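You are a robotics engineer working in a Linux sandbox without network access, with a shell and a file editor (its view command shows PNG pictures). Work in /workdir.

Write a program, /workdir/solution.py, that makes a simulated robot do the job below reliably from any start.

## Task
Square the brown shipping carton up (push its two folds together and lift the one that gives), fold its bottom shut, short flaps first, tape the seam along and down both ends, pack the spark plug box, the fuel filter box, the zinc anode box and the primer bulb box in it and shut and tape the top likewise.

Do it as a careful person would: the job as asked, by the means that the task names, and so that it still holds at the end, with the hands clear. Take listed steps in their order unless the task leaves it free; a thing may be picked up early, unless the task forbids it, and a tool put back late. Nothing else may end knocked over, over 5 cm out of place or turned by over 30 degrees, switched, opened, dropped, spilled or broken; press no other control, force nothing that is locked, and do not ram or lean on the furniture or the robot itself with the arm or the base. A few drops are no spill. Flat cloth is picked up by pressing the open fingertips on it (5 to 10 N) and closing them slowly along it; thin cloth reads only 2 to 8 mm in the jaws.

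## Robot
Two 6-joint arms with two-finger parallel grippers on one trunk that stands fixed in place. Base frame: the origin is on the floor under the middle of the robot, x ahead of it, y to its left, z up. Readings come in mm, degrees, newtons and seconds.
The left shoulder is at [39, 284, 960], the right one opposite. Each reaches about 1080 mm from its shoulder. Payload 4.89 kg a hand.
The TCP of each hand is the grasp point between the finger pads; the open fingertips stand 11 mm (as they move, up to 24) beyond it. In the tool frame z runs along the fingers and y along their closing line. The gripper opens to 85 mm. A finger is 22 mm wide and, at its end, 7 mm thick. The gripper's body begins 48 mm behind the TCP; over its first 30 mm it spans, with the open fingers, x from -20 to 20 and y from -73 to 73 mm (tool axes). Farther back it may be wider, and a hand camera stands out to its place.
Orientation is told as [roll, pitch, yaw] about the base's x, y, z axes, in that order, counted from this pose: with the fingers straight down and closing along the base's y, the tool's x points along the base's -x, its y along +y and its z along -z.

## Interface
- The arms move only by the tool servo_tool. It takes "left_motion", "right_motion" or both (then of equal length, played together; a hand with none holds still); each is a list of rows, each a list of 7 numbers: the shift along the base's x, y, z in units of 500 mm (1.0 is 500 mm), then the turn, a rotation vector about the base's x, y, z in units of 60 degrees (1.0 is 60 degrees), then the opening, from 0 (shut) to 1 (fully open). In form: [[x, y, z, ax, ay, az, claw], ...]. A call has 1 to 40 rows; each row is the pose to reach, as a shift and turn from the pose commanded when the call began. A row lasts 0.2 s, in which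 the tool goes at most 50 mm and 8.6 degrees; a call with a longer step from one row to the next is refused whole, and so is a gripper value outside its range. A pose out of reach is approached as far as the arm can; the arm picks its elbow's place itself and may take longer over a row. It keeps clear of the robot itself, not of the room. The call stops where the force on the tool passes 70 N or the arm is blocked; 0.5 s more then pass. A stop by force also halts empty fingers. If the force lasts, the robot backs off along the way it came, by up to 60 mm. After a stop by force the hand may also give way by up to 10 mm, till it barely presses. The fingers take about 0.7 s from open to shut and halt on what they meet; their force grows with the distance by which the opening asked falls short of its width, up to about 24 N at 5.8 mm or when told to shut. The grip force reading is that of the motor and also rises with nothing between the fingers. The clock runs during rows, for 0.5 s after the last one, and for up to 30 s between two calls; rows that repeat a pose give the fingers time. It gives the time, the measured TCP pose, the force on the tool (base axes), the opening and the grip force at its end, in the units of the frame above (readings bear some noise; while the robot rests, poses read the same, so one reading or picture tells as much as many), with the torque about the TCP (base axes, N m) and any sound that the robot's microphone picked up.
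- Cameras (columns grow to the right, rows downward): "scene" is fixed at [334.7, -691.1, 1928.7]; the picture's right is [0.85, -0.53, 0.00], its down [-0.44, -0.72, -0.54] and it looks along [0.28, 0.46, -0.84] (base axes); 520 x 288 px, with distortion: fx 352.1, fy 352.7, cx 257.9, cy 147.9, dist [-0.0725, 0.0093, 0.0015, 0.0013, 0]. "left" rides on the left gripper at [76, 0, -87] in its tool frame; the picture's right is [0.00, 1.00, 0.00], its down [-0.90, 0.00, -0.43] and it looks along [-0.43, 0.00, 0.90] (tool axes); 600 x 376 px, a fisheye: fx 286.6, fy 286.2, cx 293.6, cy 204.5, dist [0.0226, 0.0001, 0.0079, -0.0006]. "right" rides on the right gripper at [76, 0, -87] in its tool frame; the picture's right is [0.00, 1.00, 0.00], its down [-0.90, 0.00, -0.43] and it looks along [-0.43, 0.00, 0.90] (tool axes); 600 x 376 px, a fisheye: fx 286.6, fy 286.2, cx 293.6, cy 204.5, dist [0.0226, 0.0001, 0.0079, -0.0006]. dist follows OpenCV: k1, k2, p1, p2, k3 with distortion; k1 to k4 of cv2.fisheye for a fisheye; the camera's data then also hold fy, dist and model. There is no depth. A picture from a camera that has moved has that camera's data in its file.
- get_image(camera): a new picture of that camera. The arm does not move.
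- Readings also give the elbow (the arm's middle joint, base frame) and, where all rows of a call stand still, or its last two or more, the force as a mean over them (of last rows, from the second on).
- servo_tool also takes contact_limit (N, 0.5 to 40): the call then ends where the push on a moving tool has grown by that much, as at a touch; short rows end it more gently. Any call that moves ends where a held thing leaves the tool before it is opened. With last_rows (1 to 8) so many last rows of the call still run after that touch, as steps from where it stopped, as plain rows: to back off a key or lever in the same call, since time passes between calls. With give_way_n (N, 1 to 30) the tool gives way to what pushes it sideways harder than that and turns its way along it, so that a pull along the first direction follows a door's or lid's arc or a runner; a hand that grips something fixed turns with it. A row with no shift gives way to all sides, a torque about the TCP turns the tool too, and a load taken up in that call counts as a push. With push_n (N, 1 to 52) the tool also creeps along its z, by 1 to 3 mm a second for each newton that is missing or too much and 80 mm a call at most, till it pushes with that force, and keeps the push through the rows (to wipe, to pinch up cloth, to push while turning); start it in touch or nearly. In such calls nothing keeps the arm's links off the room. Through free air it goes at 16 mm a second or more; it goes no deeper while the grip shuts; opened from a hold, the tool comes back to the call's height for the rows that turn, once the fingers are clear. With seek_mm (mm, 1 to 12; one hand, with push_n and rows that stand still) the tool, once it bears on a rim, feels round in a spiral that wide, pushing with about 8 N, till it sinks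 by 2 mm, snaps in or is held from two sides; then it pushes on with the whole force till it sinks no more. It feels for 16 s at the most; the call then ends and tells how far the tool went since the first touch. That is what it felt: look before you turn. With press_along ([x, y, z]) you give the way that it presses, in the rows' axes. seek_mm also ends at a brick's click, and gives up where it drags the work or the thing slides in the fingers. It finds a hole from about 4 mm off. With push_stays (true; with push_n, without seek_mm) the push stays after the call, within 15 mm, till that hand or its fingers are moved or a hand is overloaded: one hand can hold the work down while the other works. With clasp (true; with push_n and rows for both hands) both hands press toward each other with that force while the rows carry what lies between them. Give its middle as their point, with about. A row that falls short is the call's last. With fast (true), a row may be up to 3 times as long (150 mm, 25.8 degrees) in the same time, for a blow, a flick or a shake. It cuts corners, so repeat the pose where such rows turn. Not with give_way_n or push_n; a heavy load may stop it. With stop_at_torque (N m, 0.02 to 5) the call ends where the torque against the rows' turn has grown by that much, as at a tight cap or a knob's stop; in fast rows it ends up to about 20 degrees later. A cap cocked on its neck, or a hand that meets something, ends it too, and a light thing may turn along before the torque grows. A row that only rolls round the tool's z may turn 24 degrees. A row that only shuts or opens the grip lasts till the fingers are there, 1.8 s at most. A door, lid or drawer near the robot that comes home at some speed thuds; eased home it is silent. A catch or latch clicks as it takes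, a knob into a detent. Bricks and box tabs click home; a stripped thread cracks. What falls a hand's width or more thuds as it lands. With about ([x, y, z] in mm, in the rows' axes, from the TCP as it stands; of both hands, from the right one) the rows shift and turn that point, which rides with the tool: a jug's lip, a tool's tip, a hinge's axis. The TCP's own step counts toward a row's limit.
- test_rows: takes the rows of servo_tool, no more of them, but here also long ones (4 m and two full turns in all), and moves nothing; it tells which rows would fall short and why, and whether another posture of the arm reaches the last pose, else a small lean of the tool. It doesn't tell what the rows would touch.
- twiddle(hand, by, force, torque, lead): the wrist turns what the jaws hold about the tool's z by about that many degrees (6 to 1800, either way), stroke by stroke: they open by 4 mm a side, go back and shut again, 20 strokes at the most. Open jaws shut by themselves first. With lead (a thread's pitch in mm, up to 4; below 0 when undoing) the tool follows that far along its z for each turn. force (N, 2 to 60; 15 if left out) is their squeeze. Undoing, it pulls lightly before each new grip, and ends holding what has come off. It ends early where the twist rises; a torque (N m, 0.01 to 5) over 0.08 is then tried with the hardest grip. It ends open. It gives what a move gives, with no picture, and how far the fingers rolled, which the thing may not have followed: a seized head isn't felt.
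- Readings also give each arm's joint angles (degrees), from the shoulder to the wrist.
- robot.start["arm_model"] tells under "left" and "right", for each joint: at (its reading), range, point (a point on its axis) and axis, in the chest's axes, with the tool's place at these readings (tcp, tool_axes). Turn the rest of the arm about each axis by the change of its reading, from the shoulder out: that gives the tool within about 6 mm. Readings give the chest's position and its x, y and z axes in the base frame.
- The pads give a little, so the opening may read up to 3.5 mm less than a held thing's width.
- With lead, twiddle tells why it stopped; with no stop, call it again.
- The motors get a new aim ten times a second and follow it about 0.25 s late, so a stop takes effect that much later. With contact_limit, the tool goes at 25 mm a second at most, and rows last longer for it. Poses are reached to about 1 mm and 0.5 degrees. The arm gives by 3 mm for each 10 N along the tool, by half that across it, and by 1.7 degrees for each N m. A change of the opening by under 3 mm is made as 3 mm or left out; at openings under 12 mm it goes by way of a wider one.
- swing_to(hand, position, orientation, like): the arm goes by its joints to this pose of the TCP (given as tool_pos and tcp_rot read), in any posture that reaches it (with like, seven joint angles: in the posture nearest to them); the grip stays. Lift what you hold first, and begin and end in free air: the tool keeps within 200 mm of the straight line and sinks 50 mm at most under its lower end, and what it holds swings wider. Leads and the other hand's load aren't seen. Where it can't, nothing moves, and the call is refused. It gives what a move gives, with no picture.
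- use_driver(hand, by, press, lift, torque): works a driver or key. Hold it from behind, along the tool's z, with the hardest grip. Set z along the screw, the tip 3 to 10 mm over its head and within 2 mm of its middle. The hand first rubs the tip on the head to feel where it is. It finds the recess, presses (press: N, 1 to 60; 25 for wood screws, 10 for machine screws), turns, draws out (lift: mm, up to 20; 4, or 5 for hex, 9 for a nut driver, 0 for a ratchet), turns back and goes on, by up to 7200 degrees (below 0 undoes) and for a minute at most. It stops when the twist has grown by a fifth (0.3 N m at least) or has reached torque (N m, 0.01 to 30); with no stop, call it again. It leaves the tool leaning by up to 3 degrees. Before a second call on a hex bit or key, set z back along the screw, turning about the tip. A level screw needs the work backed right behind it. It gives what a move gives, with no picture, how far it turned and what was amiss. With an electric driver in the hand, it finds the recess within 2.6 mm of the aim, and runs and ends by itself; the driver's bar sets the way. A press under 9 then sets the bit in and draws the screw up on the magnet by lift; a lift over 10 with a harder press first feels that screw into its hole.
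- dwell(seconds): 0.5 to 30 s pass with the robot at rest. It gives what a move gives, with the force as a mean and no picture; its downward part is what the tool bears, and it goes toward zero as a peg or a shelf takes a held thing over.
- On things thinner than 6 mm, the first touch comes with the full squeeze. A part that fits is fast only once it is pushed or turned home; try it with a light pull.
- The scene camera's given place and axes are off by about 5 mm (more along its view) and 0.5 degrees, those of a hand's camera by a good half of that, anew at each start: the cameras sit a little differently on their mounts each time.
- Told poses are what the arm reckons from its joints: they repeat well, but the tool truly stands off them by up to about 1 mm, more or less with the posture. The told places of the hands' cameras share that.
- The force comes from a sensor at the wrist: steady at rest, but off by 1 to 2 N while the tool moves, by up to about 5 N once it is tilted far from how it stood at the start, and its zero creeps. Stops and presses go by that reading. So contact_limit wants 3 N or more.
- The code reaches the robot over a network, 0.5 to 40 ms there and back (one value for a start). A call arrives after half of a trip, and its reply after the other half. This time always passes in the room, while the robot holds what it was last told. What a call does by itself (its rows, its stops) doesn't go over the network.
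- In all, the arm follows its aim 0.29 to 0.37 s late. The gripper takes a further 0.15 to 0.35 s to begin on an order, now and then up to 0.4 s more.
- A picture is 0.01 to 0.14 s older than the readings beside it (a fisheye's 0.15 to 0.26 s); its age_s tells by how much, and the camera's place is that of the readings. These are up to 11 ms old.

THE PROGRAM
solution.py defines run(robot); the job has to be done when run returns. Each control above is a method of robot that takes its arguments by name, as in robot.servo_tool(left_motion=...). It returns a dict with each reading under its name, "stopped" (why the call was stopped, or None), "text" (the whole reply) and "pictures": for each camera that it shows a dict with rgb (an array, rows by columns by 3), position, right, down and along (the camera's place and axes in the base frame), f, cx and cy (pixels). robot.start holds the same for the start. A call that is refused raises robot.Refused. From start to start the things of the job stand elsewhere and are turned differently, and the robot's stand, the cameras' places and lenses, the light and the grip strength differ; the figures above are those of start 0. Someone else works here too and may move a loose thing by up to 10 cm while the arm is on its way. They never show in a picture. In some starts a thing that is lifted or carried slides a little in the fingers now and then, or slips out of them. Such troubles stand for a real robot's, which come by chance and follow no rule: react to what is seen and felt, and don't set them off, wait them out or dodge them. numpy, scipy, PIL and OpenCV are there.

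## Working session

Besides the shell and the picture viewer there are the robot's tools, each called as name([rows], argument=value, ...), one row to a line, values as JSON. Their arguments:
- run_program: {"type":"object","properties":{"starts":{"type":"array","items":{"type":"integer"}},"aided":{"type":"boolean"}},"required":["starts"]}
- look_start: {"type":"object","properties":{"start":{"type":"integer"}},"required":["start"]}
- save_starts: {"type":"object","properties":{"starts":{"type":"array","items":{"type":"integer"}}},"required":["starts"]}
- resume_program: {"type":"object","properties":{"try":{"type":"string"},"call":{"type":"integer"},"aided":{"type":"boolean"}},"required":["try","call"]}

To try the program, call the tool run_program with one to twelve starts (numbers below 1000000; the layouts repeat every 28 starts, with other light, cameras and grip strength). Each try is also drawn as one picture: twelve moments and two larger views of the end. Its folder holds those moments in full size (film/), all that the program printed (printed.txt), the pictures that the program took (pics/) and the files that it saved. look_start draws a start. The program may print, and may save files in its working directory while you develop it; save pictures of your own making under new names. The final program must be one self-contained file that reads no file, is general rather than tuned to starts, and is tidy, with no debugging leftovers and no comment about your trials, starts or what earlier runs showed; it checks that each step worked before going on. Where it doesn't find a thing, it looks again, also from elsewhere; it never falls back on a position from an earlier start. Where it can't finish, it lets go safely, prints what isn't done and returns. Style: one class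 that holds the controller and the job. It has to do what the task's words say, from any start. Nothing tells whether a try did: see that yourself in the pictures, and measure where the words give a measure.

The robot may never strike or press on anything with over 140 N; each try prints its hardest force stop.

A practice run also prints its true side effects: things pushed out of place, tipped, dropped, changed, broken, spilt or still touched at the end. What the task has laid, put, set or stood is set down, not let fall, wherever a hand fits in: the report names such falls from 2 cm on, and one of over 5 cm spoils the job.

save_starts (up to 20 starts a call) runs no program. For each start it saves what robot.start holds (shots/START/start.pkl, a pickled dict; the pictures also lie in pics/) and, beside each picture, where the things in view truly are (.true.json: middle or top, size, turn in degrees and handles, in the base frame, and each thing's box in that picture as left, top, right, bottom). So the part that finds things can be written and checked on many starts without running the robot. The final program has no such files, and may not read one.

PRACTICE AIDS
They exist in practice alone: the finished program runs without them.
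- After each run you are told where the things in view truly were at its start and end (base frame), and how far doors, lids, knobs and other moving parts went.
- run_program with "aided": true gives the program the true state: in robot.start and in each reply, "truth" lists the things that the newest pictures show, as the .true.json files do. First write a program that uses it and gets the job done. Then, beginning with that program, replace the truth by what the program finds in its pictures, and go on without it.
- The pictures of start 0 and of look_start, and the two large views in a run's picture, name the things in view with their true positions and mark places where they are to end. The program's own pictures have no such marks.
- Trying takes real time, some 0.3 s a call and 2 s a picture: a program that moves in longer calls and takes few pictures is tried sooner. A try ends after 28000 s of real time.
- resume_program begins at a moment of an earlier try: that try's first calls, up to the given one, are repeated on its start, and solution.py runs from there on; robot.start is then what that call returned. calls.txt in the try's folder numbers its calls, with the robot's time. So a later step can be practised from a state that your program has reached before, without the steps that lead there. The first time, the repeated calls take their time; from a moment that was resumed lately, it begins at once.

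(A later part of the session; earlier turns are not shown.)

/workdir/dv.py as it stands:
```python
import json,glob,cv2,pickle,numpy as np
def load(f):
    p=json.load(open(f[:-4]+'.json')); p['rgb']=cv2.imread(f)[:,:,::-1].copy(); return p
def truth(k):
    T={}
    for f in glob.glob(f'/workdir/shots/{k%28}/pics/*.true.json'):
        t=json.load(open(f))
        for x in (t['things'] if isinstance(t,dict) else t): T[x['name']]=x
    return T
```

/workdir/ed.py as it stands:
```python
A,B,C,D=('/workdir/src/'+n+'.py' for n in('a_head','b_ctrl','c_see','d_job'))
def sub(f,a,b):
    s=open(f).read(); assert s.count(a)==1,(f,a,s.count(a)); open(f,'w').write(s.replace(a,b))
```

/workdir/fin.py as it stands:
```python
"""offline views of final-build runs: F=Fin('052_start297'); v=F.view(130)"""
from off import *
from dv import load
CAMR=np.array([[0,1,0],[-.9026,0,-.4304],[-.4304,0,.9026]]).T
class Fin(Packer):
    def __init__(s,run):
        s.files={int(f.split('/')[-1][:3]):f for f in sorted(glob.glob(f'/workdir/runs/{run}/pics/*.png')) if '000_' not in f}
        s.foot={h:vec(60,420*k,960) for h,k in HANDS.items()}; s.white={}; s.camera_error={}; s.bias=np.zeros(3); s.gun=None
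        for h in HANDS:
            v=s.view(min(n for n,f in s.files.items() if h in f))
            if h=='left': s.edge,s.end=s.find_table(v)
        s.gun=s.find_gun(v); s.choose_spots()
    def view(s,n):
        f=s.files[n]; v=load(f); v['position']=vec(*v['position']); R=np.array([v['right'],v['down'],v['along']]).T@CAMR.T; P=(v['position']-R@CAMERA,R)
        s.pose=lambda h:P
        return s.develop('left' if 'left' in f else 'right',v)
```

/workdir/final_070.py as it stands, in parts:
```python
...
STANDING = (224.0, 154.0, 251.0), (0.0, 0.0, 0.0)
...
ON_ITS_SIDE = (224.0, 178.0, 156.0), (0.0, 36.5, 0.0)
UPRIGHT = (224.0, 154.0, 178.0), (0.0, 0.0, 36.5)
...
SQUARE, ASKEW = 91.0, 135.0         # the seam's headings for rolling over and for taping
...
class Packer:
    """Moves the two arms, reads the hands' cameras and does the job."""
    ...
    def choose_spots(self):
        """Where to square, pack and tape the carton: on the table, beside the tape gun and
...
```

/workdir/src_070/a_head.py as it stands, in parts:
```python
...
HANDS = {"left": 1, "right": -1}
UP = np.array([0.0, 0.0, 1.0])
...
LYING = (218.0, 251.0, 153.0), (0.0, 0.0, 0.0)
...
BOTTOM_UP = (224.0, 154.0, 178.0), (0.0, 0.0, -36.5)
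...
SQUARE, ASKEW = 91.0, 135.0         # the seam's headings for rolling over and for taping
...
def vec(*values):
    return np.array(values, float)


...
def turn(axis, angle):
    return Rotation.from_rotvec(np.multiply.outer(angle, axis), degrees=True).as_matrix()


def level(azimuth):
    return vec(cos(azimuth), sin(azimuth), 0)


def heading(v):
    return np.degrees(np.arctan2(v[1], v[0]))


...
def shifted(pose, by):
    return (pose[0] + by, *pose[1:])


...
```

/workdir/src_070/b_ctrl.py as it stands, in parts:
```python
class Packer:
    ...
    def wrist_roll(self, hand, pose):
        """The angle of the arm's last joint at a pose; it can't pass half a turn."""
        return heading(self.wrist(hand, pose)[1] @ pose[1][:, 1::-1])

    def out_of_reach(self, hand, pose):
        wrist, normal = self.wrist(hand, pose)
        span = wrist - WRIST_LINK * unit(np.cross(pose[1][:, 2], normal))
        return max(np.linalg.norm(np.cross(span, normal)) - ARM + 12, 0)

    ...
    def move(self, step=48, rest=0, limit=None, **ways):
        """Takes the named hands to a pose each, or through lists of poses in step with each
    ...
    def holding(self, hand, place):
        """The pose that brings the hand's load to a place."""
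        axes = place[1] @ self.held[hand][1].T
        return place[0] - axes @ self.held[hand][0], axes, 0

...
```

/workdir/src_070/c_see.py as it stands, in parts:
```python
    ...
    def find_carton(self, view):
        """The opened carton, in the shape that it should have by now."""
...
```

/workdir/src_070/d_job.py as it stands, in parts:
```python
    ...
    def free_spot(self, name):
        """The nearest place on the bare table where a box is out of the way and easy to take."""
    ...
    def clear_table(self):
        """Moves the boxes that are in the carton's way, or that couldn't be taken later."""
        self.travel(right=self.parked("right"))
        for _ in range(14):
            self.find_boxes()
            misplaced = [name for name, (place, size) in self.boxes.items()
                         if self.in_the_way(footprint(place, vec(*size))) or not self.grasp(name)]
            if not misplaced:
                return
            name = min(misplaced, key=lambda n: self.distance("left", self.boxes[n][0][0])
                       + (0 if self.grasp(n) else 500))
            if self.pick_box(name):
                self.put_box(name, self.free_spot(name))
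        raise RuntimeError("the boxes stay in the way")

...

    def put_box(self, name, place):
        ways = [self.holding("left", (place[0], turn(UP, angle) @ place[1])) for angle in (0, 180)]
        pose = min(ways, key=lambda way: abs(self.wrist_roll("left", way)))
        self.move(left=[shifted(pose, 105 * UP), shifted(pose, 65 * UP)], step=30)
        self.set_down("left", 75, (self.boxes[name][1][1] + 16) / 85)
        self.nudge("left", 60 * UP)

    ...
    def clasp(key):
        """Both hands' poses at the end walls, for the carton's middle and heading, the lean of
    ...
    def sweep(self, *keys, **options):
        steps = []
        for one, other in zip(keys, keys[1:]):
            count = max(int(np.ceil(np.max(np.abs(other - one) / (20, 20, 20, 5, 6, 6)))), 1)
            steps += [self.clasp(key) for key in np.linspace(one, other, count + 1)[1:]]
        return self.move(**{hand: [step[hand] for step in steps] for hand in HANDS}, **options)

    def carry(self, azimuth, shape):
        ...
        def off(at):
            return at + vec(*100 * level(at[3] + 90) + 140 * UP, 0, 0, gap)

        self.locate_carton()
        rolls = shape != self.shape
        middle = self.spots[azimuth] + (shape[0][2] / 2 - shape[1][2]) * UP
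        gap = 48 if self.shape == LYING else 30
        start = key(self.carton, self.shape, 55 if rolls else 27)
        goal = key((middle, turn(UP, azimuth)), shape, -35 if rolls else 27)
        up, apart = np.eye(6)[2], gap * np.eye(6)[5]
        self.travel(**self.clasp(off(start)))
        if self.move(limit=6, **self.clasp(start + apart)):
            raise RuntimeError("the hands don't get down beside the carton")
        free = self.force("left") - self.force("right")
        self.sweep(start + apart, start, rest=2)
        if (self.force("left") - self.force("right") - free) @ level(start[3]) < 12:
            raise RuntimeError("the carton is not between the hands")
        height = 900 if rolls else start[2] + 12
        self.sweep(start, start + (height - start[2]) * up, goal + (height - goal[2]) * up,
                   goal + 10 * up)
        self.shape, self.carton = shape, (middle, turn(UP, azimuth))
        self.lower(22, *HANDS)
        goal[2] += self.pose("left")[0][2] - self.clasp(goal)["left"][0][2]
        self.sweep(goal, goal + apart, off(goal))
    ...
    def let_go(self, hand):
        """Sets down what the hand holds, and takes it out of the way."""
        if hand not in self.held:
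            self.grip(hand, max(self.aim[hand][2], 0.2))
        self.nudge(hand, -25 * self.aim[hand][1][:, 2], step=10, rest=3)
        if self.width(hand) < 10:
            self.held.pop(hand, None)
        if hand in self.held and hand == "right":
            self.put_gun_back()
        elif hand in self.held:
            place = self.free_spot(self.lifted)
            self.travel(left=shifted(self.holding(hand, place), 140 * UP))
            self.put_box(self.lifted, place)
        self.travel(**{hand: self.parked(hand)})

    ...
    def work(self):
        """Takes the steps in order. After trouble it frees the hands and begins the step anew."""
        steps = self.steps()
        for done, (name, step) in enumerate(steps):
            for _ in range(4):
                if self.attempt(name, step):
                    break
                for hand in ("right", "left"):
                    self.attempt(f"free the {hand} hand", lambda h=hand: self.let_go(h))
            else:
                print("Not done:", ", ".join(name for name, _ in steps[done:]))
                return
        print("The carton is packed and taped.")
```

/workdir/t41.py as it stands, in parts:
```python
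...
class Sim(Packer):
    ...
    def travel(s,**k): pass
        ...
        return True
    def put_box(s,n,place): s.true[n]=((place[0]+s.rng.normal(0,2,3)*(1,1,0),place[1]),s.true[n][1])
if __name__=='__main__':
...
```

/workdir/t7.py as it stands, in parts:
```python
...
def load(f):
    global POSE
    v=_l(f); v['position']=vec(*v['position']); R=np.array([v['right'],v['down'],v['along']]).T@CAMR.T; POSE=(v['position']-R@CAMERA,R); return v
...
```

```bash
cd /workdir && cat tile.py | head -20; python - <<'E'
import glob,json
for r in ('070_start7024','070_start7009'):
    print(r,[(f.split('/')[-1][:5],[round(x) for x in json.load(open(f))['position']]) for f in sorted(glob.glob(f'runs/{r}/pics/*.json')) if 120<int(f.split('/')[-1][:3])<250 and 'true' not in f])
E
ls runs/070_start7049/film; awk 'NR>=175 && NR<=250 {printf "%s:%s%s ",$1,$2,substr($4,1,1)}' runs/070_start7009/calls.txt
```

```text
import cv2,sys,numpy as np
# usage: tile.py out cols scale files...
out,cols,sc=sys.argv[1],int(sys.argv[2]),float(sys.argv[3])
ims=[]
for f in sys.argv[4:]:
    im=cv2.imread(f)
    if im is None: print('missing',f); continue
    im=cv2.resize(im,None,fx=sc,fy=sc,interpolation=cv2.INTER_CUBIC if sc>1 else cv2.INTER_AREA)
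    cv2.putText(im,f.split('/')[-1][:-4],(3,14),0,0.5,(0,0,0),3);cv2.putText(im,f.split('/')[-1][:-4],(3,14),0,0.5,(0,255,255),1)
    ims.append(im)
H=max(i.shape[0] for i in ims);W=max(i.shape[1] for i in ims)
ims=[cv2.copyMakeBorder(i,0,H-i.shape[0],0,W-i.shape[1],0) for i in ims]
while len(ims)%cols: ims.append(ims[0]*0)
cv2.imwrite(out,np.vstack([np.hstack(ims[i:i+cols]) for i in range(0,len(ims),cols)]))
070_start7024 [('125_r', [554, -115, 1260]), ('156_r', [552, -215, 1261]), ('159_r', [786, -636, 1015]), ('172_l', [594, 16, 967]), ('183_l', [593, 16, 967]), ('186_l', [593, 16, 967]), ('188_l', [593, 16, 967]), ('223_l', [556, 46, 1124]), ('225_r', [869, -266, 1126]), ('227_r', [542, -108, 1260]), ('236_r', [554, -141, 1260]), ('245_r', [554, -141, 1261])]
070_start7009 [('125_r', [666, -199, 1261]), ('144_r', [666, -153, 1262]), ('154_r', [634, -38, 1261]), ('163_r', [633, -115, 1261]), ('195_r', [632, -215, 1262]), ('198_r', [952, -592, 1016]), ('210_l', [673, 11, 967]), ('219_l', [673, 11, 967]), ('223_l', [673, 11, 967]), ('225_l', [673, 11, 967])]
00_0s.png
01_43s.png
02_72s.png
03_116s.png
04_163s.png
05_209s.png
06_302s.png
07_376s.png
08_522s.png
09_718s.png
10_800s.png
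11_927s.png
175:428.1s 176:430.9s 177:432.2s 178:433.5s 179:434.9s 180:434.9g 181:437.5s 182:438.8s 183:438.9g 184:441.5s 185:441.5g 186:444.3s 187:445.6s 188:447.4s 189:448.3s 190:452.1s 191:453.6s 192:454.8s 193:455.9s 194:458.2s 195:460.6s 196:462.9s 197:464.2s 198:467.0s 199:468.3s 200:469.6s 201:471.0s 202:472.3s 203:474.8s 204:476.2s 205:477.5s 206:478.8s 207:480.2s 208:482.5s 209:487.2s 210:490.4s 211:496.8s 212:499.2s 213:504.6s 214:505.5s 215:507.4s 216:508.8s 217:517.5s 218:519.0s 219:519.1g 220:519.3g 221:524.1s 222:524.1g 223:529.6s 224:537.2s 225:538.5s 226:539.7s 227:545.4s 228:546.8s 229:548.7s 230:552.6s 231:555.4s 232:555.4g 233:560.9s 234:568.5s 235:569.8s 236:570.9s 237:576.7s 238:578.0s 239:579.9s 240:583.9s 241:586.6s 242:586.7g 243:592.2s 244:599.8s 245:602.6s 246:605.8s 247:607.7s 248:610.8s 249:615.1s 250:615.2g 
```

```bash
cd /workdir && ls runs/070_start7009/film runs/070_start7009/pics | grep png | tr '\n' ' ' | cut -c1-1500; python tile.py o.png 3 0.8 runs/070_start7024/pics/223_left.png runs/070_start7024/pics/225_right.png runs/070_start7049/film/00_0s.png runs/070_start7049/film/11_927s.png $(ls runs/070_start7009/pics/2[5-9]*_right.png | head -5)
```

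```text
00_0s.png 01_43s.png 02_79s.png 03_115s.png 04_171s.png 05_249s.png 06_351s.png 07_487s.png 08_676s.png 09_791s.png 10_933s.png 11_1044s.png 000_left.png 000_right.png 000_scene.png 002_left.png 003_right.png 005_left.png 008_left.png 022_left.png 025_left.png 039_left.png 053_left.png 055_left.png 070_left.png 082_left.png 093_left.png 096_left.png 108_left.png 111_right.png 125_right.png 144_right.png 154_right.png 163_right.png 195_right.png 198_right.png 210_left.png 219_left.png 223_left.png 225_left.png 262_left.png 263_right.png 265_right.png 276_right.png 287_right.png 296_right.png 305_right.png 313_right.png 317_left.png 331_right.png 334_left.png 347_right.png 350_left.png 362_right.png 366_left.png 378_right.png 387_right.png 418_right.png 420_right.png 432_left.png 441_left.png 443_left.png 446_left.png 479_left.png 480_right.png 
```

View /workdir/o.png

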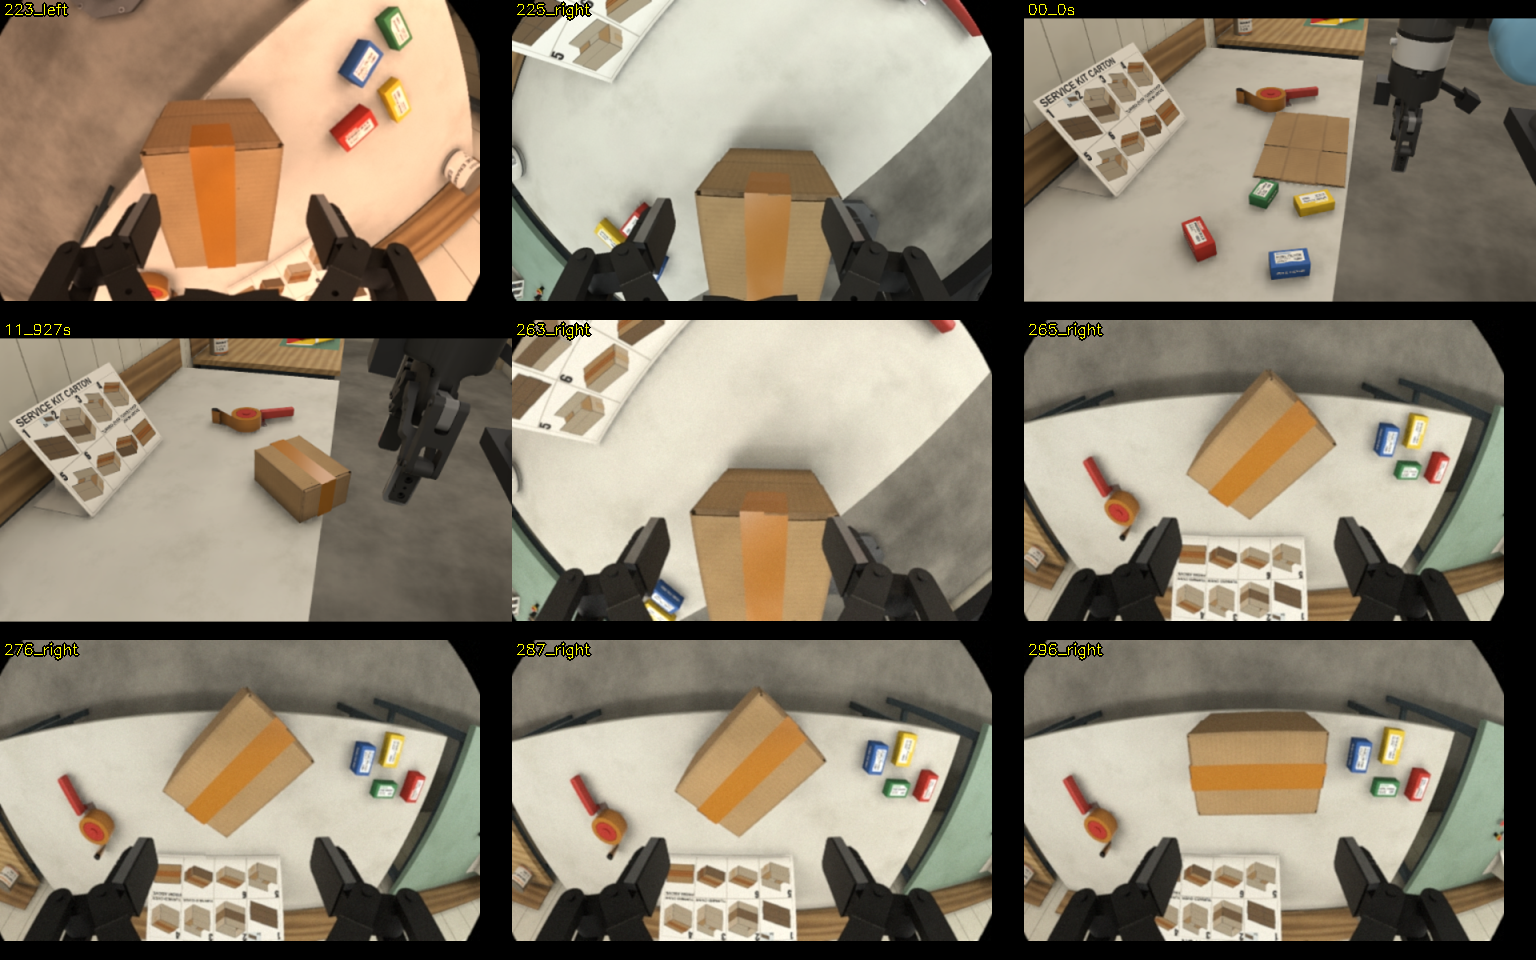

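```bash
cd /workdir && grep -n "    def clasp" -B1 -A26 src/d_job.py; grep -n "def is_off_spot" -A8 src/*.py; grep -n "def locate_carton" -A25 src/*.py; cat probe.py; cat mkstate.py
```

```text
291-    @staticmethod
292:    def clasp(key):
293-        """Both hands' poses at the end walls, for the carton's middle and heading, the lean of
294-        the hands toward the robot and their gap from the walls."""
295-        middle, (azimuth, lean, gap) = key[:3], key[3:]
296-        along, ahead = level(azimuth), leaning(level(azimuth + 90), lean)
297-        poses = {}
298-        for hand, side in HANDS.items():
299-            axes = tool(ahead * sin(50) - side * along * cos(50), side * along)
300-            poses[hand] = middle + side * (112.5 + gap) * along + axes @ (11, 0, -19), axes, 0.65
301-        return poses
302-
303-    def sweep(self, *keys, **options):
304-        steps = []
305-        for one, other in zip(keys, keys[1:]):
306-            count = max(int(np.ceil(np.max(np.abs(other - one) / (20, 20, 20, 5, 6, 6)))), 1)
307-            steps += [self.clasp(key) for key in np.linspace(one, other, count + 1)[1:]]
308-        return self.move(**{hand: [step[hand] for step in steps] for hand in HANDS}, **options)
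309-
310-    def carry(self, azimuth, shape):
311-        """Takes the carton between both hands to the work spot; where it is to get another
312-        shape, rolls it over forward by a quarter turn on the way."""
313-        def key(place, its_shape, lean):
314-            return vec(*place[0] + 0.7 * place[1] @ its_shape[1], heading(place[1][:, 0]), lean, -4)
315-
316-        def off(at):
317-            return at + vec(*100 * level(at[3] + 90) + 140 * UP, 0, 0, gap)
318-
src/d_job.py:445:    def is_off_spot(self, azimuth):
src/d_job.py-446-        return self.has_shifted((self.spots[azimuth], turn(UP, azimuth)))
src/d_job.py-447-
src/d_job.py-448-    # The tape gun
src/d_job.py-449-
src/d_job.py-450-    @staticmethod
src/d_job.py-451-    def gun_grasp(place, opening, spot=GUN_GRIP, lean=45, side=1):
src/d_job.py-452-        """A pose at the handle. At the usual spot and lean, the palm keeps the gun from tipping."""
src/d_job.py-453-        ahead = level(heading(place[1][:, 0]))
src/d_job.py:286:    def locate_carton(self):
src/d_job.py-287-        self.travel(left=self.parked("left"),
src/d_job.py-288-                    right=self.viewpoint(*self.carton[0][:2] + (-170, 0)))
src/d_job.py-289-        self.carton = self.search("right", "carton", self.find_carton, self.carton[0])
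src/d_job.py-290-
src/d_job.py-291-    @staticmethod
src/d_job.py-292-    def clasp(key):
src/d_job.py-293-        """Both hands' poses at the end walls, for the carton's middle and heading, the lean of
src/d_job.py-294-        the hands toward the robot and their gap from the walls."""
src/d_job.py-295-        middle, (azimuth, lean, gap) = key[:3], key[3:]
src/d_job.py-296-        along, ahead = level(azimuth), leaning(level(azimuth + 90), lean)
src/d_job.py-297-        poses = {}
src/d_job.py-298-        for hand, side in HANDS.items():
src/d_job.py-299-            axes = tool(ahead * sin(50) - side * along * cos(50), side * along)
src/d_job.py-300-            poses[hand] = middle + side * (112.5 + gap) * along + axes @ (11, 0, -19), axes, 0.65
src/d_job.py-301-        return poses
src/d_job.py-302-
src/d_job.py-303-    def sweep(self, *keys, **options):
src/d_job.py-304-        steps = []
src/d_job.py-305-        for one, other in zip(keys, keys[1:]):
src/d_job.py-306-            count = max(int(np.ceil(np.max(np.abs(other - one) / (20, 20, 20, 5, 6, 6)))), 1)
src/d_job.py-307-            steps += [self.clasp(key) for key in np.linspace(one, other, count + 1)[1:]]
src/d_job.py-308-        return self.move(**{hand: [step[hand] for step in steps] for hand in HANDS}, **options)
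src/d_job.py-309-
src/d_job.py-310-    def carry(self, azimuth, shape):
src/d_job.py-311-        """Takes the carton between both hands to the work spot; where it is to get another
def run(robot):
    o = robot.start
    for h in ('left','right'): print(h, o[h+'_tool_pos'], o[h+'_tcp_rot'], o[h+'_ft_force'], o[h+'_moment'], o[h+'_elbow'])
    seen = {}
    for c in ('left','right','scene'):
        t = robot.get_image(camera=c)['truth']; t = t['things'] if isinstance(t, dict) else t
        seen.update({x['name']: x for x in t})
    print([(n, x.get('centre'), x.get('yaw'), x.get('tilt')) for n, x in seen.items() if 'flap' not in n and 'wall' not in n])
"""dev state for resuming a final run: mkstate.py RUN CALL STEP SHAPE AZ [packed count] [lifted] -> runs/RUN/stateSTEP.pkl; then ./mk.py from=RUN:STEP"""
from fin import *
import sys
run,call,step,shape,az=sys.argv[1:6]; F=Fin(run); shape=eval(shape); az=eval(az)
k=int(sys.argv[6]) if len(sys.argv)>6 else 0
ST=pickle.load(open('/workdir/shots/20/start.pkl','rb'))
d=dict(edge=F.edge,gun=F.gun,flat_spot=F.flat_spot,flat=F.flat_spot,spots=F.spots,shape=shape,white=F.white,camera_error=F.camera_error,
  carton=(F.spots[az]+(shape[0][2]/2-shape[1][2])*UP,turn(UP,az)),now={a:b for a,b in ST.items() if a not in('pictures','truth')},
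  packed={n:(s,BOXES[n][1][2]) for n,s in list(zip(BOXES,(1,-1,-1,1)))[:k]},lifted=list(BOXES)[int(sys.argv[7])] if len(sys.argv)>7 else None)
n=max(n for n,f in F.files.items() if 'left' in f and F.view(n)['position'][2]>1240 and F.view(n)['position'][1]<200 and n<100); v=F.view(n)
d['boxes']={b:F.find_box(v,b) for b in list(BOXES)[k:]}; print({b:x and x[0][0] for b,x in d['boxes'].items()})
pickle.dump((int(step),int(call),d),open(f'runs/{run}/state{int(step):02d}.pkl','wb'))
```

```bash
cd /workdir && cat > solution.py <<'E'
def run(robot):
    o = robot.start
    for h in ('left','right'): print(h, o[h+'_tool_pos'], o[h+'_tcp_rot'], o[h+'_ft_force'], o[h+'_moment'], o[h+'_elbow'], o[h+'_joint angles'])
    print(o.get('text','')[:500].replace('\n',' | '))
    print(o['arm_model']['left']['range'] if 'arm_model' in o else '')
    seen = {}
    for c in ('left','right','scene'):
        t = robot.get_image(camera=c)['truth']; t = t['things'] if isinstance(t, dict) else t
        seen.update({x['name']: x for x in t})
    print([(n, x.get('centre'), x.get('yaw'), x.get('tilt')) for n, x in seen.items() if 'flap' not in n and 'wall' not in n])
E
cat > t45.py <<'E'
from fin import *
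F=Fin('070_start7009'); F.shape=BOTTOM_UP; F.held={}
ST=pickle.load(open('shots/9/start.pkl','rb')); F.foot={h:vec(*ST['chest position'])+ST['arm_model'][h]['point'][0] for h in HANDS}; print(F.foot,F.spots)
for n in (265,276,287):
    F.carton=(F.spots[ASKEW]+(BOTTOM_UP[0][2]/2-BOTTOM_UP[1][2])*UP,turn(UP,ASKEW))
    c=F.find_carton(F.view(n)); k=vec(*c[0]+.7*c[1]@BOTTOM_UP[1],heading(c[1][:,0]),27,26); P=F.clasp(k)
    print(n,k,{h:(p[0],Rotation.from_matrix(p[1]*(-1,1,-1)).as_euler('xyz',degrees=True),round(F.out_of_reach(h,p),1),round(F.wrist_roll(h,p))) for h,p in P.items()})
E
python t45.py
```

```text
{'left': array([ 60. , 420.1, 960.1]), 'right': array([  60. , -419.9,  960.1])} {91.0: array([805., -38., 740.]), 135.0: array([ 805., -115.,  740.])}
265 [ 807.6 -115.   840.   138.3   27.    26. ] {'left': (array([686.6, -11.7, 846.6]), array([ 33.6, -34.9, -62.6]), 0, 28), 'right': (array([ 924.1, -223.5,  846.6]), array([-33.6, -34.9, 159.1]), np.float64(25.2), -164)}
276 [ 807.6 -113.5  840.   137.9   27.    26. ] {'left': (array([687.3,  -9.3, 846.6]), array([ 33.6, -34.9, -63. ]), 0, 29), 'right': (array([ 923.4, -222.8,  846.6]), array([-33.6, -34.9, 158.7]), np.float64(22.9), -164)}
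287 [ 807.1 -114.3  840.   138.    27.    26. ] {'left': (array([686.5, -10.4, 846.6]), array([ 33.6, -34.9, -62.8]), 0, 29), 'right': (array([ 923.1, -223.3,  846.6]), array([-33.6, -34.9, 158.9]), np.float64(23.2), -164)}
```

resume_program(try="070_start7009", call=224, aided=true)

```text
start 7009: the program ran to its end; ended at 537 s after 3 calls; force stops 0; side effects: none; picture: runs/071_start7009/film.png
truly, at the start (base frame, mm): brown shipping carton middle [883.0, -220.0, 742.0], turned -79.0 degrees; spark plug box middle [797.0, -5.0, 754.0], turned -101.0 degrees; brown shipping carton inside top [839.0, -229.0, 818.0], turned -79.0 degrees; fuel filter box middle [828.0, 83.0, 760.0], turned -179.0 degrees; zinc anode box middle [914.0, 2.0, 755.0], turned -65.0 degrees; primer bulb box middle [1014.0, 162.0, 761.0], turned 103.0 degrees; brown shipping carton back bottom flap middle [824.0, -384.0, 751.0], turned to 0.0 degrees (shut 90.0, open 0.0); brown shipping carton front bottom flap middle [796.0, -237.0, 742.0], turned to 0.0 degrees (shut 90.0, open 0.0); brown shipping carton left bottom flap middle [793.0, -202.0, 748.0], turned to 0.0 degrees (shut 90.0, open 0.0); brown shipping carton right bottom flap middle [834.0, -418.0, 744.0], turned to -0.0 degrees (shut 90.0, open 0.0)
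truly, at the end (base frame, mm): brown shipping carton middle [751.0, -171.0, 866.0], turned -42.0 degrees; spark plug box middle [793.0, 300.0, 754.0], turned 0.0 degrees; brown shipping carton inside top [803.0, -114.0, 911.0], turned -42.0 degrees; fuel filter box middle [822.0, 210.0, 760.0], turned 0.0 degrees; zinc anode box middle [912.0, 314.0, 755.0], turned 90.0 degrees; primer bulb box middle [897.0, 421.0, 761.0], turned 180.0 degrees; brown shipping carton left wall middle [721.0, -40.0, 866.0], turned to 88.4 degrees (shut 90.0, open 0.0); brown shipping carton right wall middle [887.0, -190.0, 866.0], turned to 88.4 degrees (shut 90.0, open 0.0); brown shipping carton left top flap middle [721.0, -40.0, 782.0], turned to 0.0 degrees (shut 90.0, open 0.0); brown shipping carton right bottom flap middle [860.0, -164.0, 913.0], turned to 89.7 degrees (shut 90.0, open 0.0); brown shipping carton right top flap middle [887.0, -190.0, 782.0], turned to -0.1 degrees (shut 90.0, open 0.0); brown shipping carton left bottom flap middle [749.0, -66.0, 913.0], turned to 89.7 degrees (shut 90.0, open 0.0); brown shipping carton front bottom flap middle [777.0, -142.0, 917.0], turned to 90.0 degrees (shut 90.0, open 0.0); brown shipping carton back bottom flap middle [832.0, -87.0, 917.0], turned to 90.0 degrees (shut 90.0, open 0.0); brown shipping carton back wall middle [857.0, -59.0, 866.0], turned to 91.6 degrees (shut 90.0, open 0.0); brown shipping carton front top flap middle [752.0, -170.0, 778.0], turned to 0.9 degrees (shut 90.0, open 0.0)
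truly, parts that move: brown shipping carton back bottom flap turns from 90 (shut) to 0 (open) degrees: 0 at the start, 0 to 90.3 on the way, 90 at the end; brown shipping carton front bottom flap turns from 90 (shut) to 0 (open) degrees: 0 at the start, -0.1 to 90.2 on the way, 90 at the end; brown shipping carton left bottom flap turns from 90 (shut) to 0 (open) degrees: 0 at the start, 0 to 92.9 on the way, 89.7 at the end; brown shipping carton right bottom flap turns from 90 (shut) to 0 (open) degrees: -0 at the start, -0 to 93.3 on the way, 89.7 at the end; brown shipping carton left wall turns from 90 (shut) to 0 (open) degrees: 2 at the start, 2 to 135 on the way, 88.4 at the end; brown shipping carton left top flap turns from 90 (shut) to 0 (open) degrees: 0 at the start, 0 to 0 on the way, 0 at the end; brown shipping carton front top flap turns from 90 (shut) to 0 (open) degrees: 0 at the start, -0.1 to 3.2 on the way, 0.9 at the end; brown shipping carton back wall turns from 90 (shut) to 0 (open) degrees: 178 at the start, 45 to 178 on the way, 91.6 at the end
left [682.0, -15.0, 845.5] [33.4, -35.0, -62.2] [-2.0, -1.0, 0.4] [0.08, -0.22, 0.13] [316.9, 273.9, 1265.0] [28.3, 44.1, 0.0, 102.1, 192.1, 100.9, -27.8]
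right [906.7, -239.3, 871.8] [-34.0, -35.2, 159.3] [0.7, 2.0, -1.3] [-0.06, 0.07, 0.1] [476.8, -468.8, 1027.1] [-7.7, 81.0, 0.0, 1.1, 55.5, 49.3, -165.9]
time: 537.2 | left_tool_pos: [682.0, -15.0, 845.5] | left_tcp_rot: [33.4, -35.0, -62.2] | left_ft_force: [-2.0, -1.0, 0.4] | left_moment: [0.08, -0.22, 0.13] | left_grip_width: 55.9 | left_gripper_force: 0.0 | left_joint angles: [28.3, 44.1, 0.0, 102.1, 192.1, 100.9, -27.8] | left_elbow: [316.9, 273.9, 1265.0] | right_tool_pos: [906.7, -239.3, 871.8] | right_tcp_rot: [-34.0, -35.2, 159.3] | right_ft_force: [0.7, 2.0, -1.3] | right_moment: [-0.06, 0.07, 0.1] | right_grip_width: 55.2 | right_gripper_force: 0.0 | right_joint an
[[-170.0, 170.0], [-95.0, 112.0], [0.0, 0.0], [2.0, 164.0], [-66.0, 273.0], [-170.0, 170.0], [-175.0, 175.0]]
[('brown shipping carton', [751.0, -171.0, 866.0], -42.0, 90), ('spark plug box', [793.0, 300.0, 754.0], 0.0, 0), ('brown shipping carton inside', None, -42.0, None), ('fuel filter box', [822.0, 210.0, 760.0], 0.0, 0), ('zinc anode box', [912.0, 314.0, 755.0], 90.0, 0), ('primer bulb box', [897.0, 421.0, 761.0], 180.0, 0), ('red tape gun', [1010.0, -564.0, 769.0], 12.0, 0)]
```

```bash
cd /workdir && cp final_070.py solution.py && cat > t46.py <<'E'
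from off import *
L=pickle.load(open('layouts.pkl','rb'))
s=Packer.__new__(Packer); s.foot={h:vec(60,420*q,960) for h,q in HANDS.items()}
for k in range(28):
    s.edge=L[k]['edge']+3; s.gun=L[k]['gun']; s.choose_spots(); out=[]
    for az,shape,lean,da in ((SQUARE,STANDING,27,0),(ASKEW,BOTTOM_UP,27,3),(SQUARE,BOTTOM_UP,55,0),(SQUARE,ON_ITS_SIDE,55,0),(SQUARE,UPRIGHT,27,0),(SQUARE,UPRIGHT,-35,0),(SQUARE,STANDING,-35,0),(ASKEW,UPRIGHT,27,0)):
        c=(s.spots[az]+(shape[0][2]/2-shape[1][2])*UP,turn(UP,az+da))
        out.append([[round(s.out_of_reach(h,p)) for h,p in s.clasp(vec(*c[0]+.7*c[1]@shape[1],az+da,lean,g)).items()] for g in (26,)][0])
    if np.max(out)>0: print(k,int(s.edge),out)
E
python t46.py; awk '{printf "%s:%s%s ",$1,$2,substr($4,1,1)}' runs/070_start7017/calls.txt | tr ' ' '\n' | grep g$ | tr '\n' ' '; echo; ls runs/070_start7017/pics | grep png | tr '\n' ' '
```

```text
9 729 [[0, 0], [0, 21], [0, 0], [0, 0], [0, 0], [0, 0], [0, 0], [0, 2]]
2:2.3g 3:2.4g 5:4.4g 7:11.1g 17:36.2g 27:59.2g 37:82.2g 40:87.6g 51:114.4g 67:153.8g 75:183.0g 83:209.5g 111:263.6g 113:269.8g 125:297.5g 133:310.2g 137:315.2g 139:317.7g 172:391.7g 173:391.9g 175:396.7g 183:423.5g 191:451.6g 199:479.9g 202:488.0g 214:522.4g 217:528.7g 230:564.3g 233:571.3g 235:574.4g 247:605.0g 250:611.3g 262:641.6g 265:650.0g 277:682.9g 285:710.0g 314:765.1g 316:771.3g 328:799.3g 359:862.7g 361:867.7g 377:897.3g 379:903.5g 381:906.4g 393:933.3g 395:935.2g 404:953.2g 406:955.3g 414:977.0g 416:979.2g 418:984.2g 420:989.2g 428:1016.0g 443:1045.5g 445:1051.7g 457:1079.4g 466:1092.7g 469:1096.5g 471:1099.0g 504:1176.6g 505:1176.7g 
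000_left.png 000_right.png 000_scene.png 002_left.png 003_right.png 005_left.png 008_left.png 022_left.png 036_left.png 049_left.png 053_right.png 068_right.png 089_right.png 100_right.png 110_right.png 142_right.png 144_right.png 157_left.png 166_left.png 170_left.png 173_left.png 209_left.png 210_right.png 212_right.png 222_right.png 231_right.png 240_right.png 243_left.png 256_right.png 259_left.png 274_right.png 277_left.png 279_left.png 292_right.png 295_left.png 308_right.png 311_left.png 324_right.png 333_right.png 363_right.png 365_right.png 378_left.png 410_left.png 412_right.png 429_right.png 431_right.png 433_right.png 446_right.png 448_right.png 457_right.png 459_right.png 468_right.png 470_right.png 472_left.png 474_right.png 482_right.png 498_right.png 500_right.png 512_left.png 522_left.png 525_left.png 527_left.png 561_left.png 562_right.png 
```

```bash
cd /workdir && P=runs/070_start7017/pics; python tile.py o.png 4 0.62 $P/256_right.png $P/259_left.png $P/274_right.png $P/277_left.png $P/279_left.png $P/292_right.png $P/378_left.png $P/410_left.png $P/412_right.png $P/429_right.png $P/431_right.png $P/446_right.png $P/457_right.png $P/468_right.png $P/474_right.png $P/498_right.png; awk 'NR>=214 && NR<=236 {printf "%s:%s%s ",$1,$2,substr($4,1,1)}' runs/070_start7017/calls.txt
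```

```text
214:522.4g 215:525.0s 216:528.7s 217:528.7g 218:529.9s 219:533.1s 220:534.9s 221:536.8s 222:540.8s 223:547.4s 224:548.6s 225:550.4s 226:551.9s 227:553.7s 228:558.4s 229:564.2s 230:564.3g 231:566.8s 232:571.3s 233:571.3g 234:574.3s 235:574.4g 236:575.5s 
```

View /workdir/o.png

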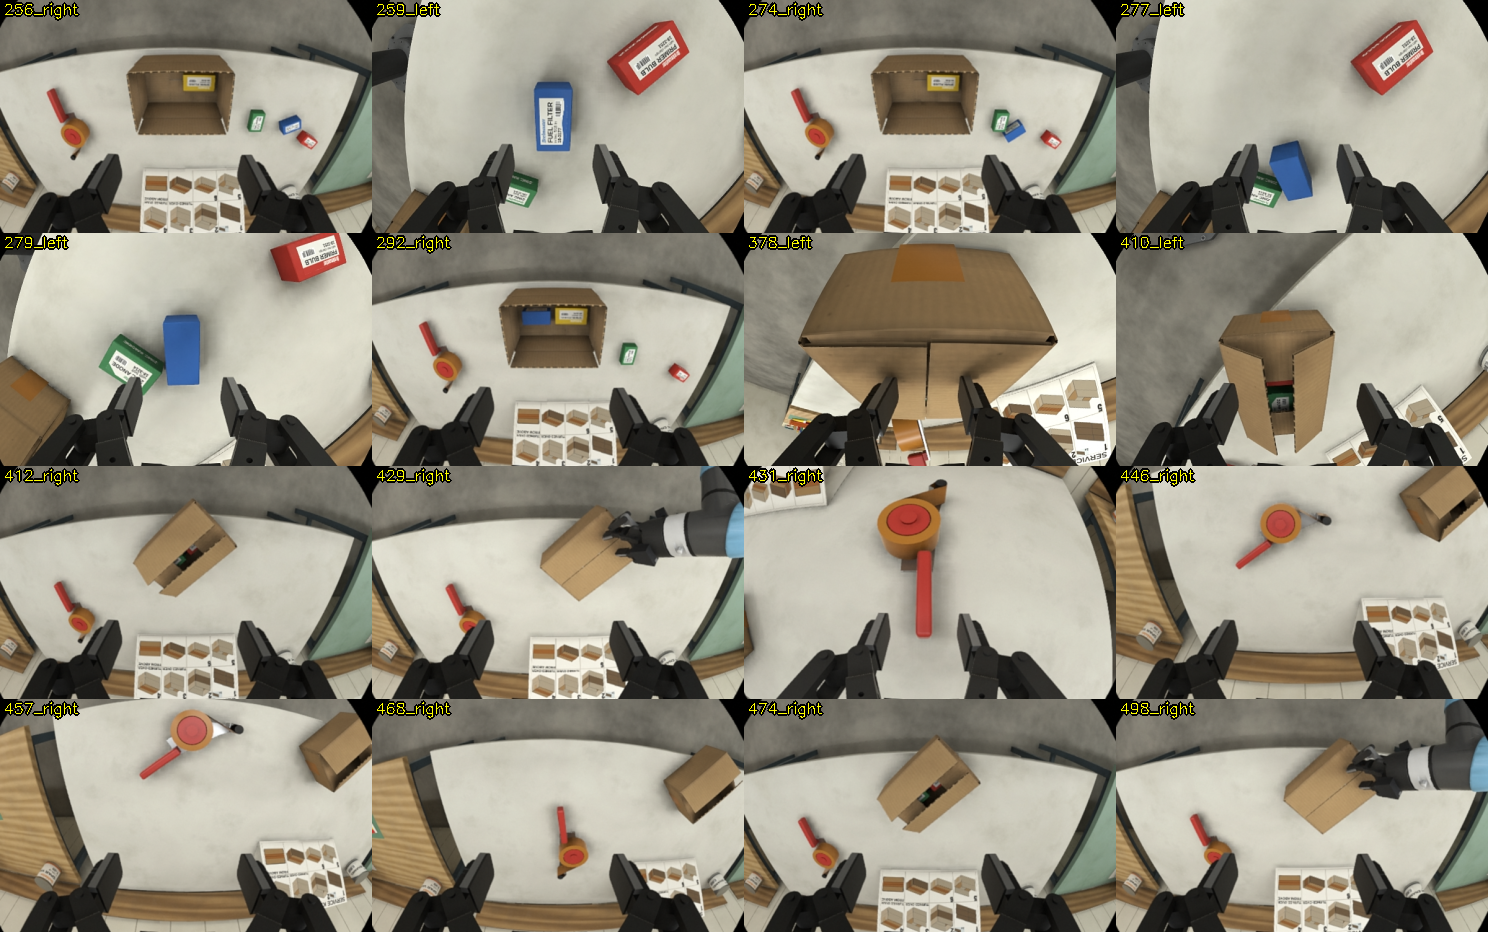

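```bash
cd /workdir && python - <<'E'
from ed import *
sub(D,'''                self.put_box(name, self.free_spot(name))
''','''                self.put_box(name)
''')
sub(D,'''    def put_box(self, name, place):
        ways = [self.holding("left", (place[0], turn(UP, angle) @ place[1])) for angle in (0, 180)]
        pose = min(ways, key=lambda way: abs(self.wrist_roll("left", way)))
''','''    def put_box(self, name):
        """Sets the box in the hand down at a free spot."""
        middle, axes = self.free_spot(name)
        ways = [self.holding("left", (middle, turn(UP, angle) @ axes)) for angle in (0, 180)]
        pose = min(ways, key=lambda way: abs(self.wrist_roll("left", way)))
        if self.carton:
            self.travel(left=shifted(pose, 140 * UP))
''')
sub(D,'''            place = self.free_spot(self.lifted)
            self.travel(left=shifted(self.holding(hand, place), 140 * UP))
            self.put_box(self.lifted, place)
''','''            self.put_box(self.lifted)
''')
sub(D,'''        self.travel(**self.clasp(off(start)))
        if self.move(limit=6, **self.clasp(start + apart)):
''','''        beside = min(np.linspace(start + apart, off(start), 7)[:4],
                     key=lambda at: self.out_of_reach("right", self.clasp(at)["right"]))
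        self.travel(**self.clasp(off(start)))
        if self.move(limit=6, **self.clasp(beside)):
''')
sub(D,'''        self.sweep(start + apart, start, rest=2)
''','''        self.sweep(beside, start + apart / 3, start, rest=2)
''')
sub(D,'''    @staticmethod
    def attempt(name, step):
''','''    def free_hands(self):
        for hand in ("right", "left"):
            for _ in range(3):
                if self.attempt(f"free the {hand} hand", lambda h=hand: self.let_go(h)):
                    break

    @staticmethod
    def attempt(name, step):
''')
sub(D,'''                for hand in ("right", "left"):
                    self.attempt(f"free the {hand} hand", lambda h=hand: self.let_go(h))
''','''                self.free_hands()
''')
E
awk 'length>100' src/*.py; sed -i 's/d=dict(edge=F.edge,/d=dict(edge=F.edge,end=F.end,/' mkstate.py; sed -i 's/def put_box(s,n,place): s.true/def put_box(s,n): place=s.free_spot(n); s.true/' t41.py; cat > t47.py <<'E'
from off import *
L=pickle.load(open('layouts.pkl','rb'))
s=Packer.__new__(Packer); s.foot={h:vec(60,420*q,960) for h,q in HANDS.items()}
for k in range(28):
    s.edge=L[k]['edge']+3; s.gun=L[k]['gun']; s.choose_spots(); out=[]
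    # lying tube near the flat spot
    for c,shape,lean,gap in (((s.flat_spot[0]+vec(0,75,72),turn(UP,90)),LYING,55,48),((s.spots[ASKEW]+125*UP,turn(UP,138)),BOTTOM_UP,27,30),((s.spots[ASKEW]+125*UP+(10,0,0),turn(UP,141)),BOTTOM_UP,27,30)):
        st=vec(*c[0]+.7*c[1]@shape[1],heading(c[1][:,0]),lean,-4); off=st+vec(*100*level(st[3]+90)+140*UP,0,0,gap); ap=gap*np.eye(6)[5]
        out.append([round(s.out_of_reach('right',s.clasp(at)['right'])) for at in np.linspace(st+ap,off,7)[:4]])
    if np.max(out)>0: print(k,int(s.edge),out)
E
python t47.py; cat mk.py; sed -n 1,80p dev_tail.py | cut -c1-200
```

```text
6 675 [[0, 0, 0, 0], [0, 0, 0, 0], [1, 0, 0, 0]]
9 729 [[0, 0, 0, 0], [21, 13, 6, 0], [47, 40, 33, 28]]
18 681 [[0, 0, 0, 0], [0, 0, 0, 0], [7, 0, 0, 0]]
21 677 [[0, 0, 0, 0], [0, 0, 0, 0], [3, 0, 0, 0]]
#!/usr/bin/env python3
"""mk.py [final] | [last=N] [from=RUN:STEP] [plain=1]"""
import sys,glob,base64,pickle
a=dict(x.split('=') if '=' in x else (x,1) for x in sys.argv[1:])
src=''.join(open(f).read() for f in sorted(glob.glob('/workdir/src/*.py')))
if 'final' not in a:
    st=''
    if 'from' in a:
        r,k=a['from'].split(':'); f=glob.glob(f'/workdir/runs/{r}*/state{int(k):02d}.pkl')[0]; b=open(f,'rb').read(); st=base64.b64encode(b).decode(); print(f,'resume at call',pickle.loads(b)[1])
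    src+=open('/workdir/dev_tail.py').read()+f"\nLAST={a.get('last','None')}\nPLAIN={a.get('plain',0)}\nSTATE='{st}'\n"
compile(src,'s','exec'); open('/workdir/solution.py','w').write(src)


# ---- dev only
import pickle, base64, traceback, time as _time
np.set_printoptions(precision=1, suppress=True, linewidth=200)
class Counting:
    def __init__(s, robot, n): s.r = robot; s.n = n; s.start = robot.start; s.Refused = robot.Refused
    def __getattr__(s, name):
        f = getattr(s.r, name)
        def call(**kw):
            o = f(**kw); s.n += 1
            return o
        return call
class Dev(Packer):
    def __init__(s, robot):
        s.truth = {}; s.logf = open('log.txt', 'w')
        Packer.__init__(s, robot); s.see_truth(robot.start)
    def see_truth(s, o):
        t = o.get('truth')
        if t:
            for x in (t['things'] if isinstance(t, dict) else t): s.truth[x['name']] = x
    def log(s, *a): print(*a, file=s.logf, flush=True)
    def ang(s):
        g = lambda n: f"{s.truth['brown shipping carton '+n]['now']:.0f}" if 'brown shipping carton '+n in s.truth else '-'
        c = s.truth.get('brown shipping carton', {})
        return ','.join('%.0f' % v for v in c.get('centre', [])) + f" {c.get('yaw')} {c.get('tilt')} W" + g('left wall') + ' B' + ','.join(g(a+' bottom flap') for a in ('left','right','front','back'))
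    def note(s, o):
        Packer.note(s, o); s.see_truth(o)
        fr = [f.name + ':%d' % f.lineno for f in traceback.extract_stack() if f.filename.endswith('solution.py') and f.name not in ('note','send','move','run','<lambda>','nudge','work','attempt','<mod
        f = lambda v, k=0: ','.join(f'{a:.{k}f}' for a in v)
        extra = ' '.join(l for l in o['text'].split('\n') if l.startswith('heard'))
        if o.get('pictures') and 'look' in fr[-1]: s.log(s.robot.n, 'PIC', list(o['pictures']), '>'.join(fr[-3:-1]))
        else: s.log(s.robot.n, 't%.0f' % o['time'], '>'.join(fr[-2:]), *[f"{h[0].upper()} {f(o[h+'_tool_pos'])} F {f(o[h+'_ft_force'],1)} g{o[h+'_grip_width']:.0f}" for h in HANDS], '|', s.ang() if s.
        return o
    def develop(s, hand, view):
        pickle.dump((dict(view), s.pose(hand), s.held, s.carton, s.shape, s.gun, s.edge, s.white, s.camera_error, dict(s.truth)), open('v%03d.pkl' % s.robot.n, 'wb'))
        return Packer.develop(s, hand, view)
    def find_carton(s, view):
        r = Packer.find_carton(s, view); s.log('   carton', None if r is None else (r[0], round(heading(r[1][:, 0]), 1)), 'expected', s.carton[0], s.ang()); return r
    def find_flat_carton(s, view):
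        r = Packer.find_flat_carton(s, view); s.log('   flat', None if r is None else (r[0], round(heading(r[1][:, 0]), 1)), s.ang()); return r
    def find_box(s, view, name):
        r = Packer.find_box(s, view, name); t = s.truth.get(name, {}); s.log('   ', name, None if r is None else (r[0][0], round(heading(r[0][1][:, 0]), 1), r[1]), t.get('centre'), t.get('yaw')); retu
    def check_gun(s):
        r = Packer.check_gun(s); a = angle_between(s.held['right'][1], within(s.gun_grasp(s.gun, 0), s.gun)[1]); p = outside(s.pose('right'), s.held['right']); t = s.truth.get('red tape gun', {})
        s.log('   gun', r, 'angle %.1f' % a, 'middle', p[0], 'tilt %.1f' % np.degrees(np.arccos(p[1][2, 2])), t.get('centre'), t.get('tilt')); return r
    def attempt(s, name, step):
        def logged():
            try: step()
            except Exception as e: s.log('!! call', s.robot.n, name, repr(e)[:200]); raise
        return Packer.attempt(name, logged)
    def roll(s, *spots):
        r = Packer.roll(s, *spots); p = within(s.carton, outside(outside(s.pose('right'), s.held['right']), (ROLLER, np.eye(3))))[0] - (0, 0, LID)
        zero = [np.interp(spots[-1][3], SLANTS, part) for part in np.transpose(s.unloaded)]
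        s.log('   roll', vec(*spots[-1]), 'at', p, 'pe', s.path_error, 'F', (s.force('right') - zero) @ s.carton[1]); return r
    def is_taped(s, view, side):
        r = Packer.is_taped(s, view, side); s.log('   taped', side, r); return r
    def dump(s, k):
        d = {a: b for a, b in s.__dict__.items() if a not in ('robot', 'logf', 'views')}
        d['now'] = {a: b for a, b in s.now.items() if a not in ('pictures', 'truth')}
        pickle.dump((k, s.robot.n, d), open('state%02d.pkl' % k, 'wb'))
        s.log('== step', k, 'call', s.robot.n, 't', s.now['time'])
    def steps(s):
        def wrapped(k, name, step):
            def go():
                if k not in s.dumped: s.dump(k); s.dumped.add(k)
                s.log('--', name); step()
            return name, go
        s.dumped = set(); all_ = Packer.steps(s)
        return [wrapped(k, *st) for k, st in enumerate(all_)][s.first:LAST]
def run(robot):
    k, n, d = pickle.loads(base64.b64decode(STATE)) if STATE else (0, 0, {})
    r = Counting(robot, n); r.start = {**d.get('now', {}), **robot.start}
    s = Dev(r); now = s.now; s.__dict__.update(d); s.now = now; s.first = k
    try:
        if hasattr(s, 'work') and not PLAIN: s.work()
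        else:
            for name, step in s.steps(): step()
        s.dump(LAST or 99)
    except Exception as e:
```

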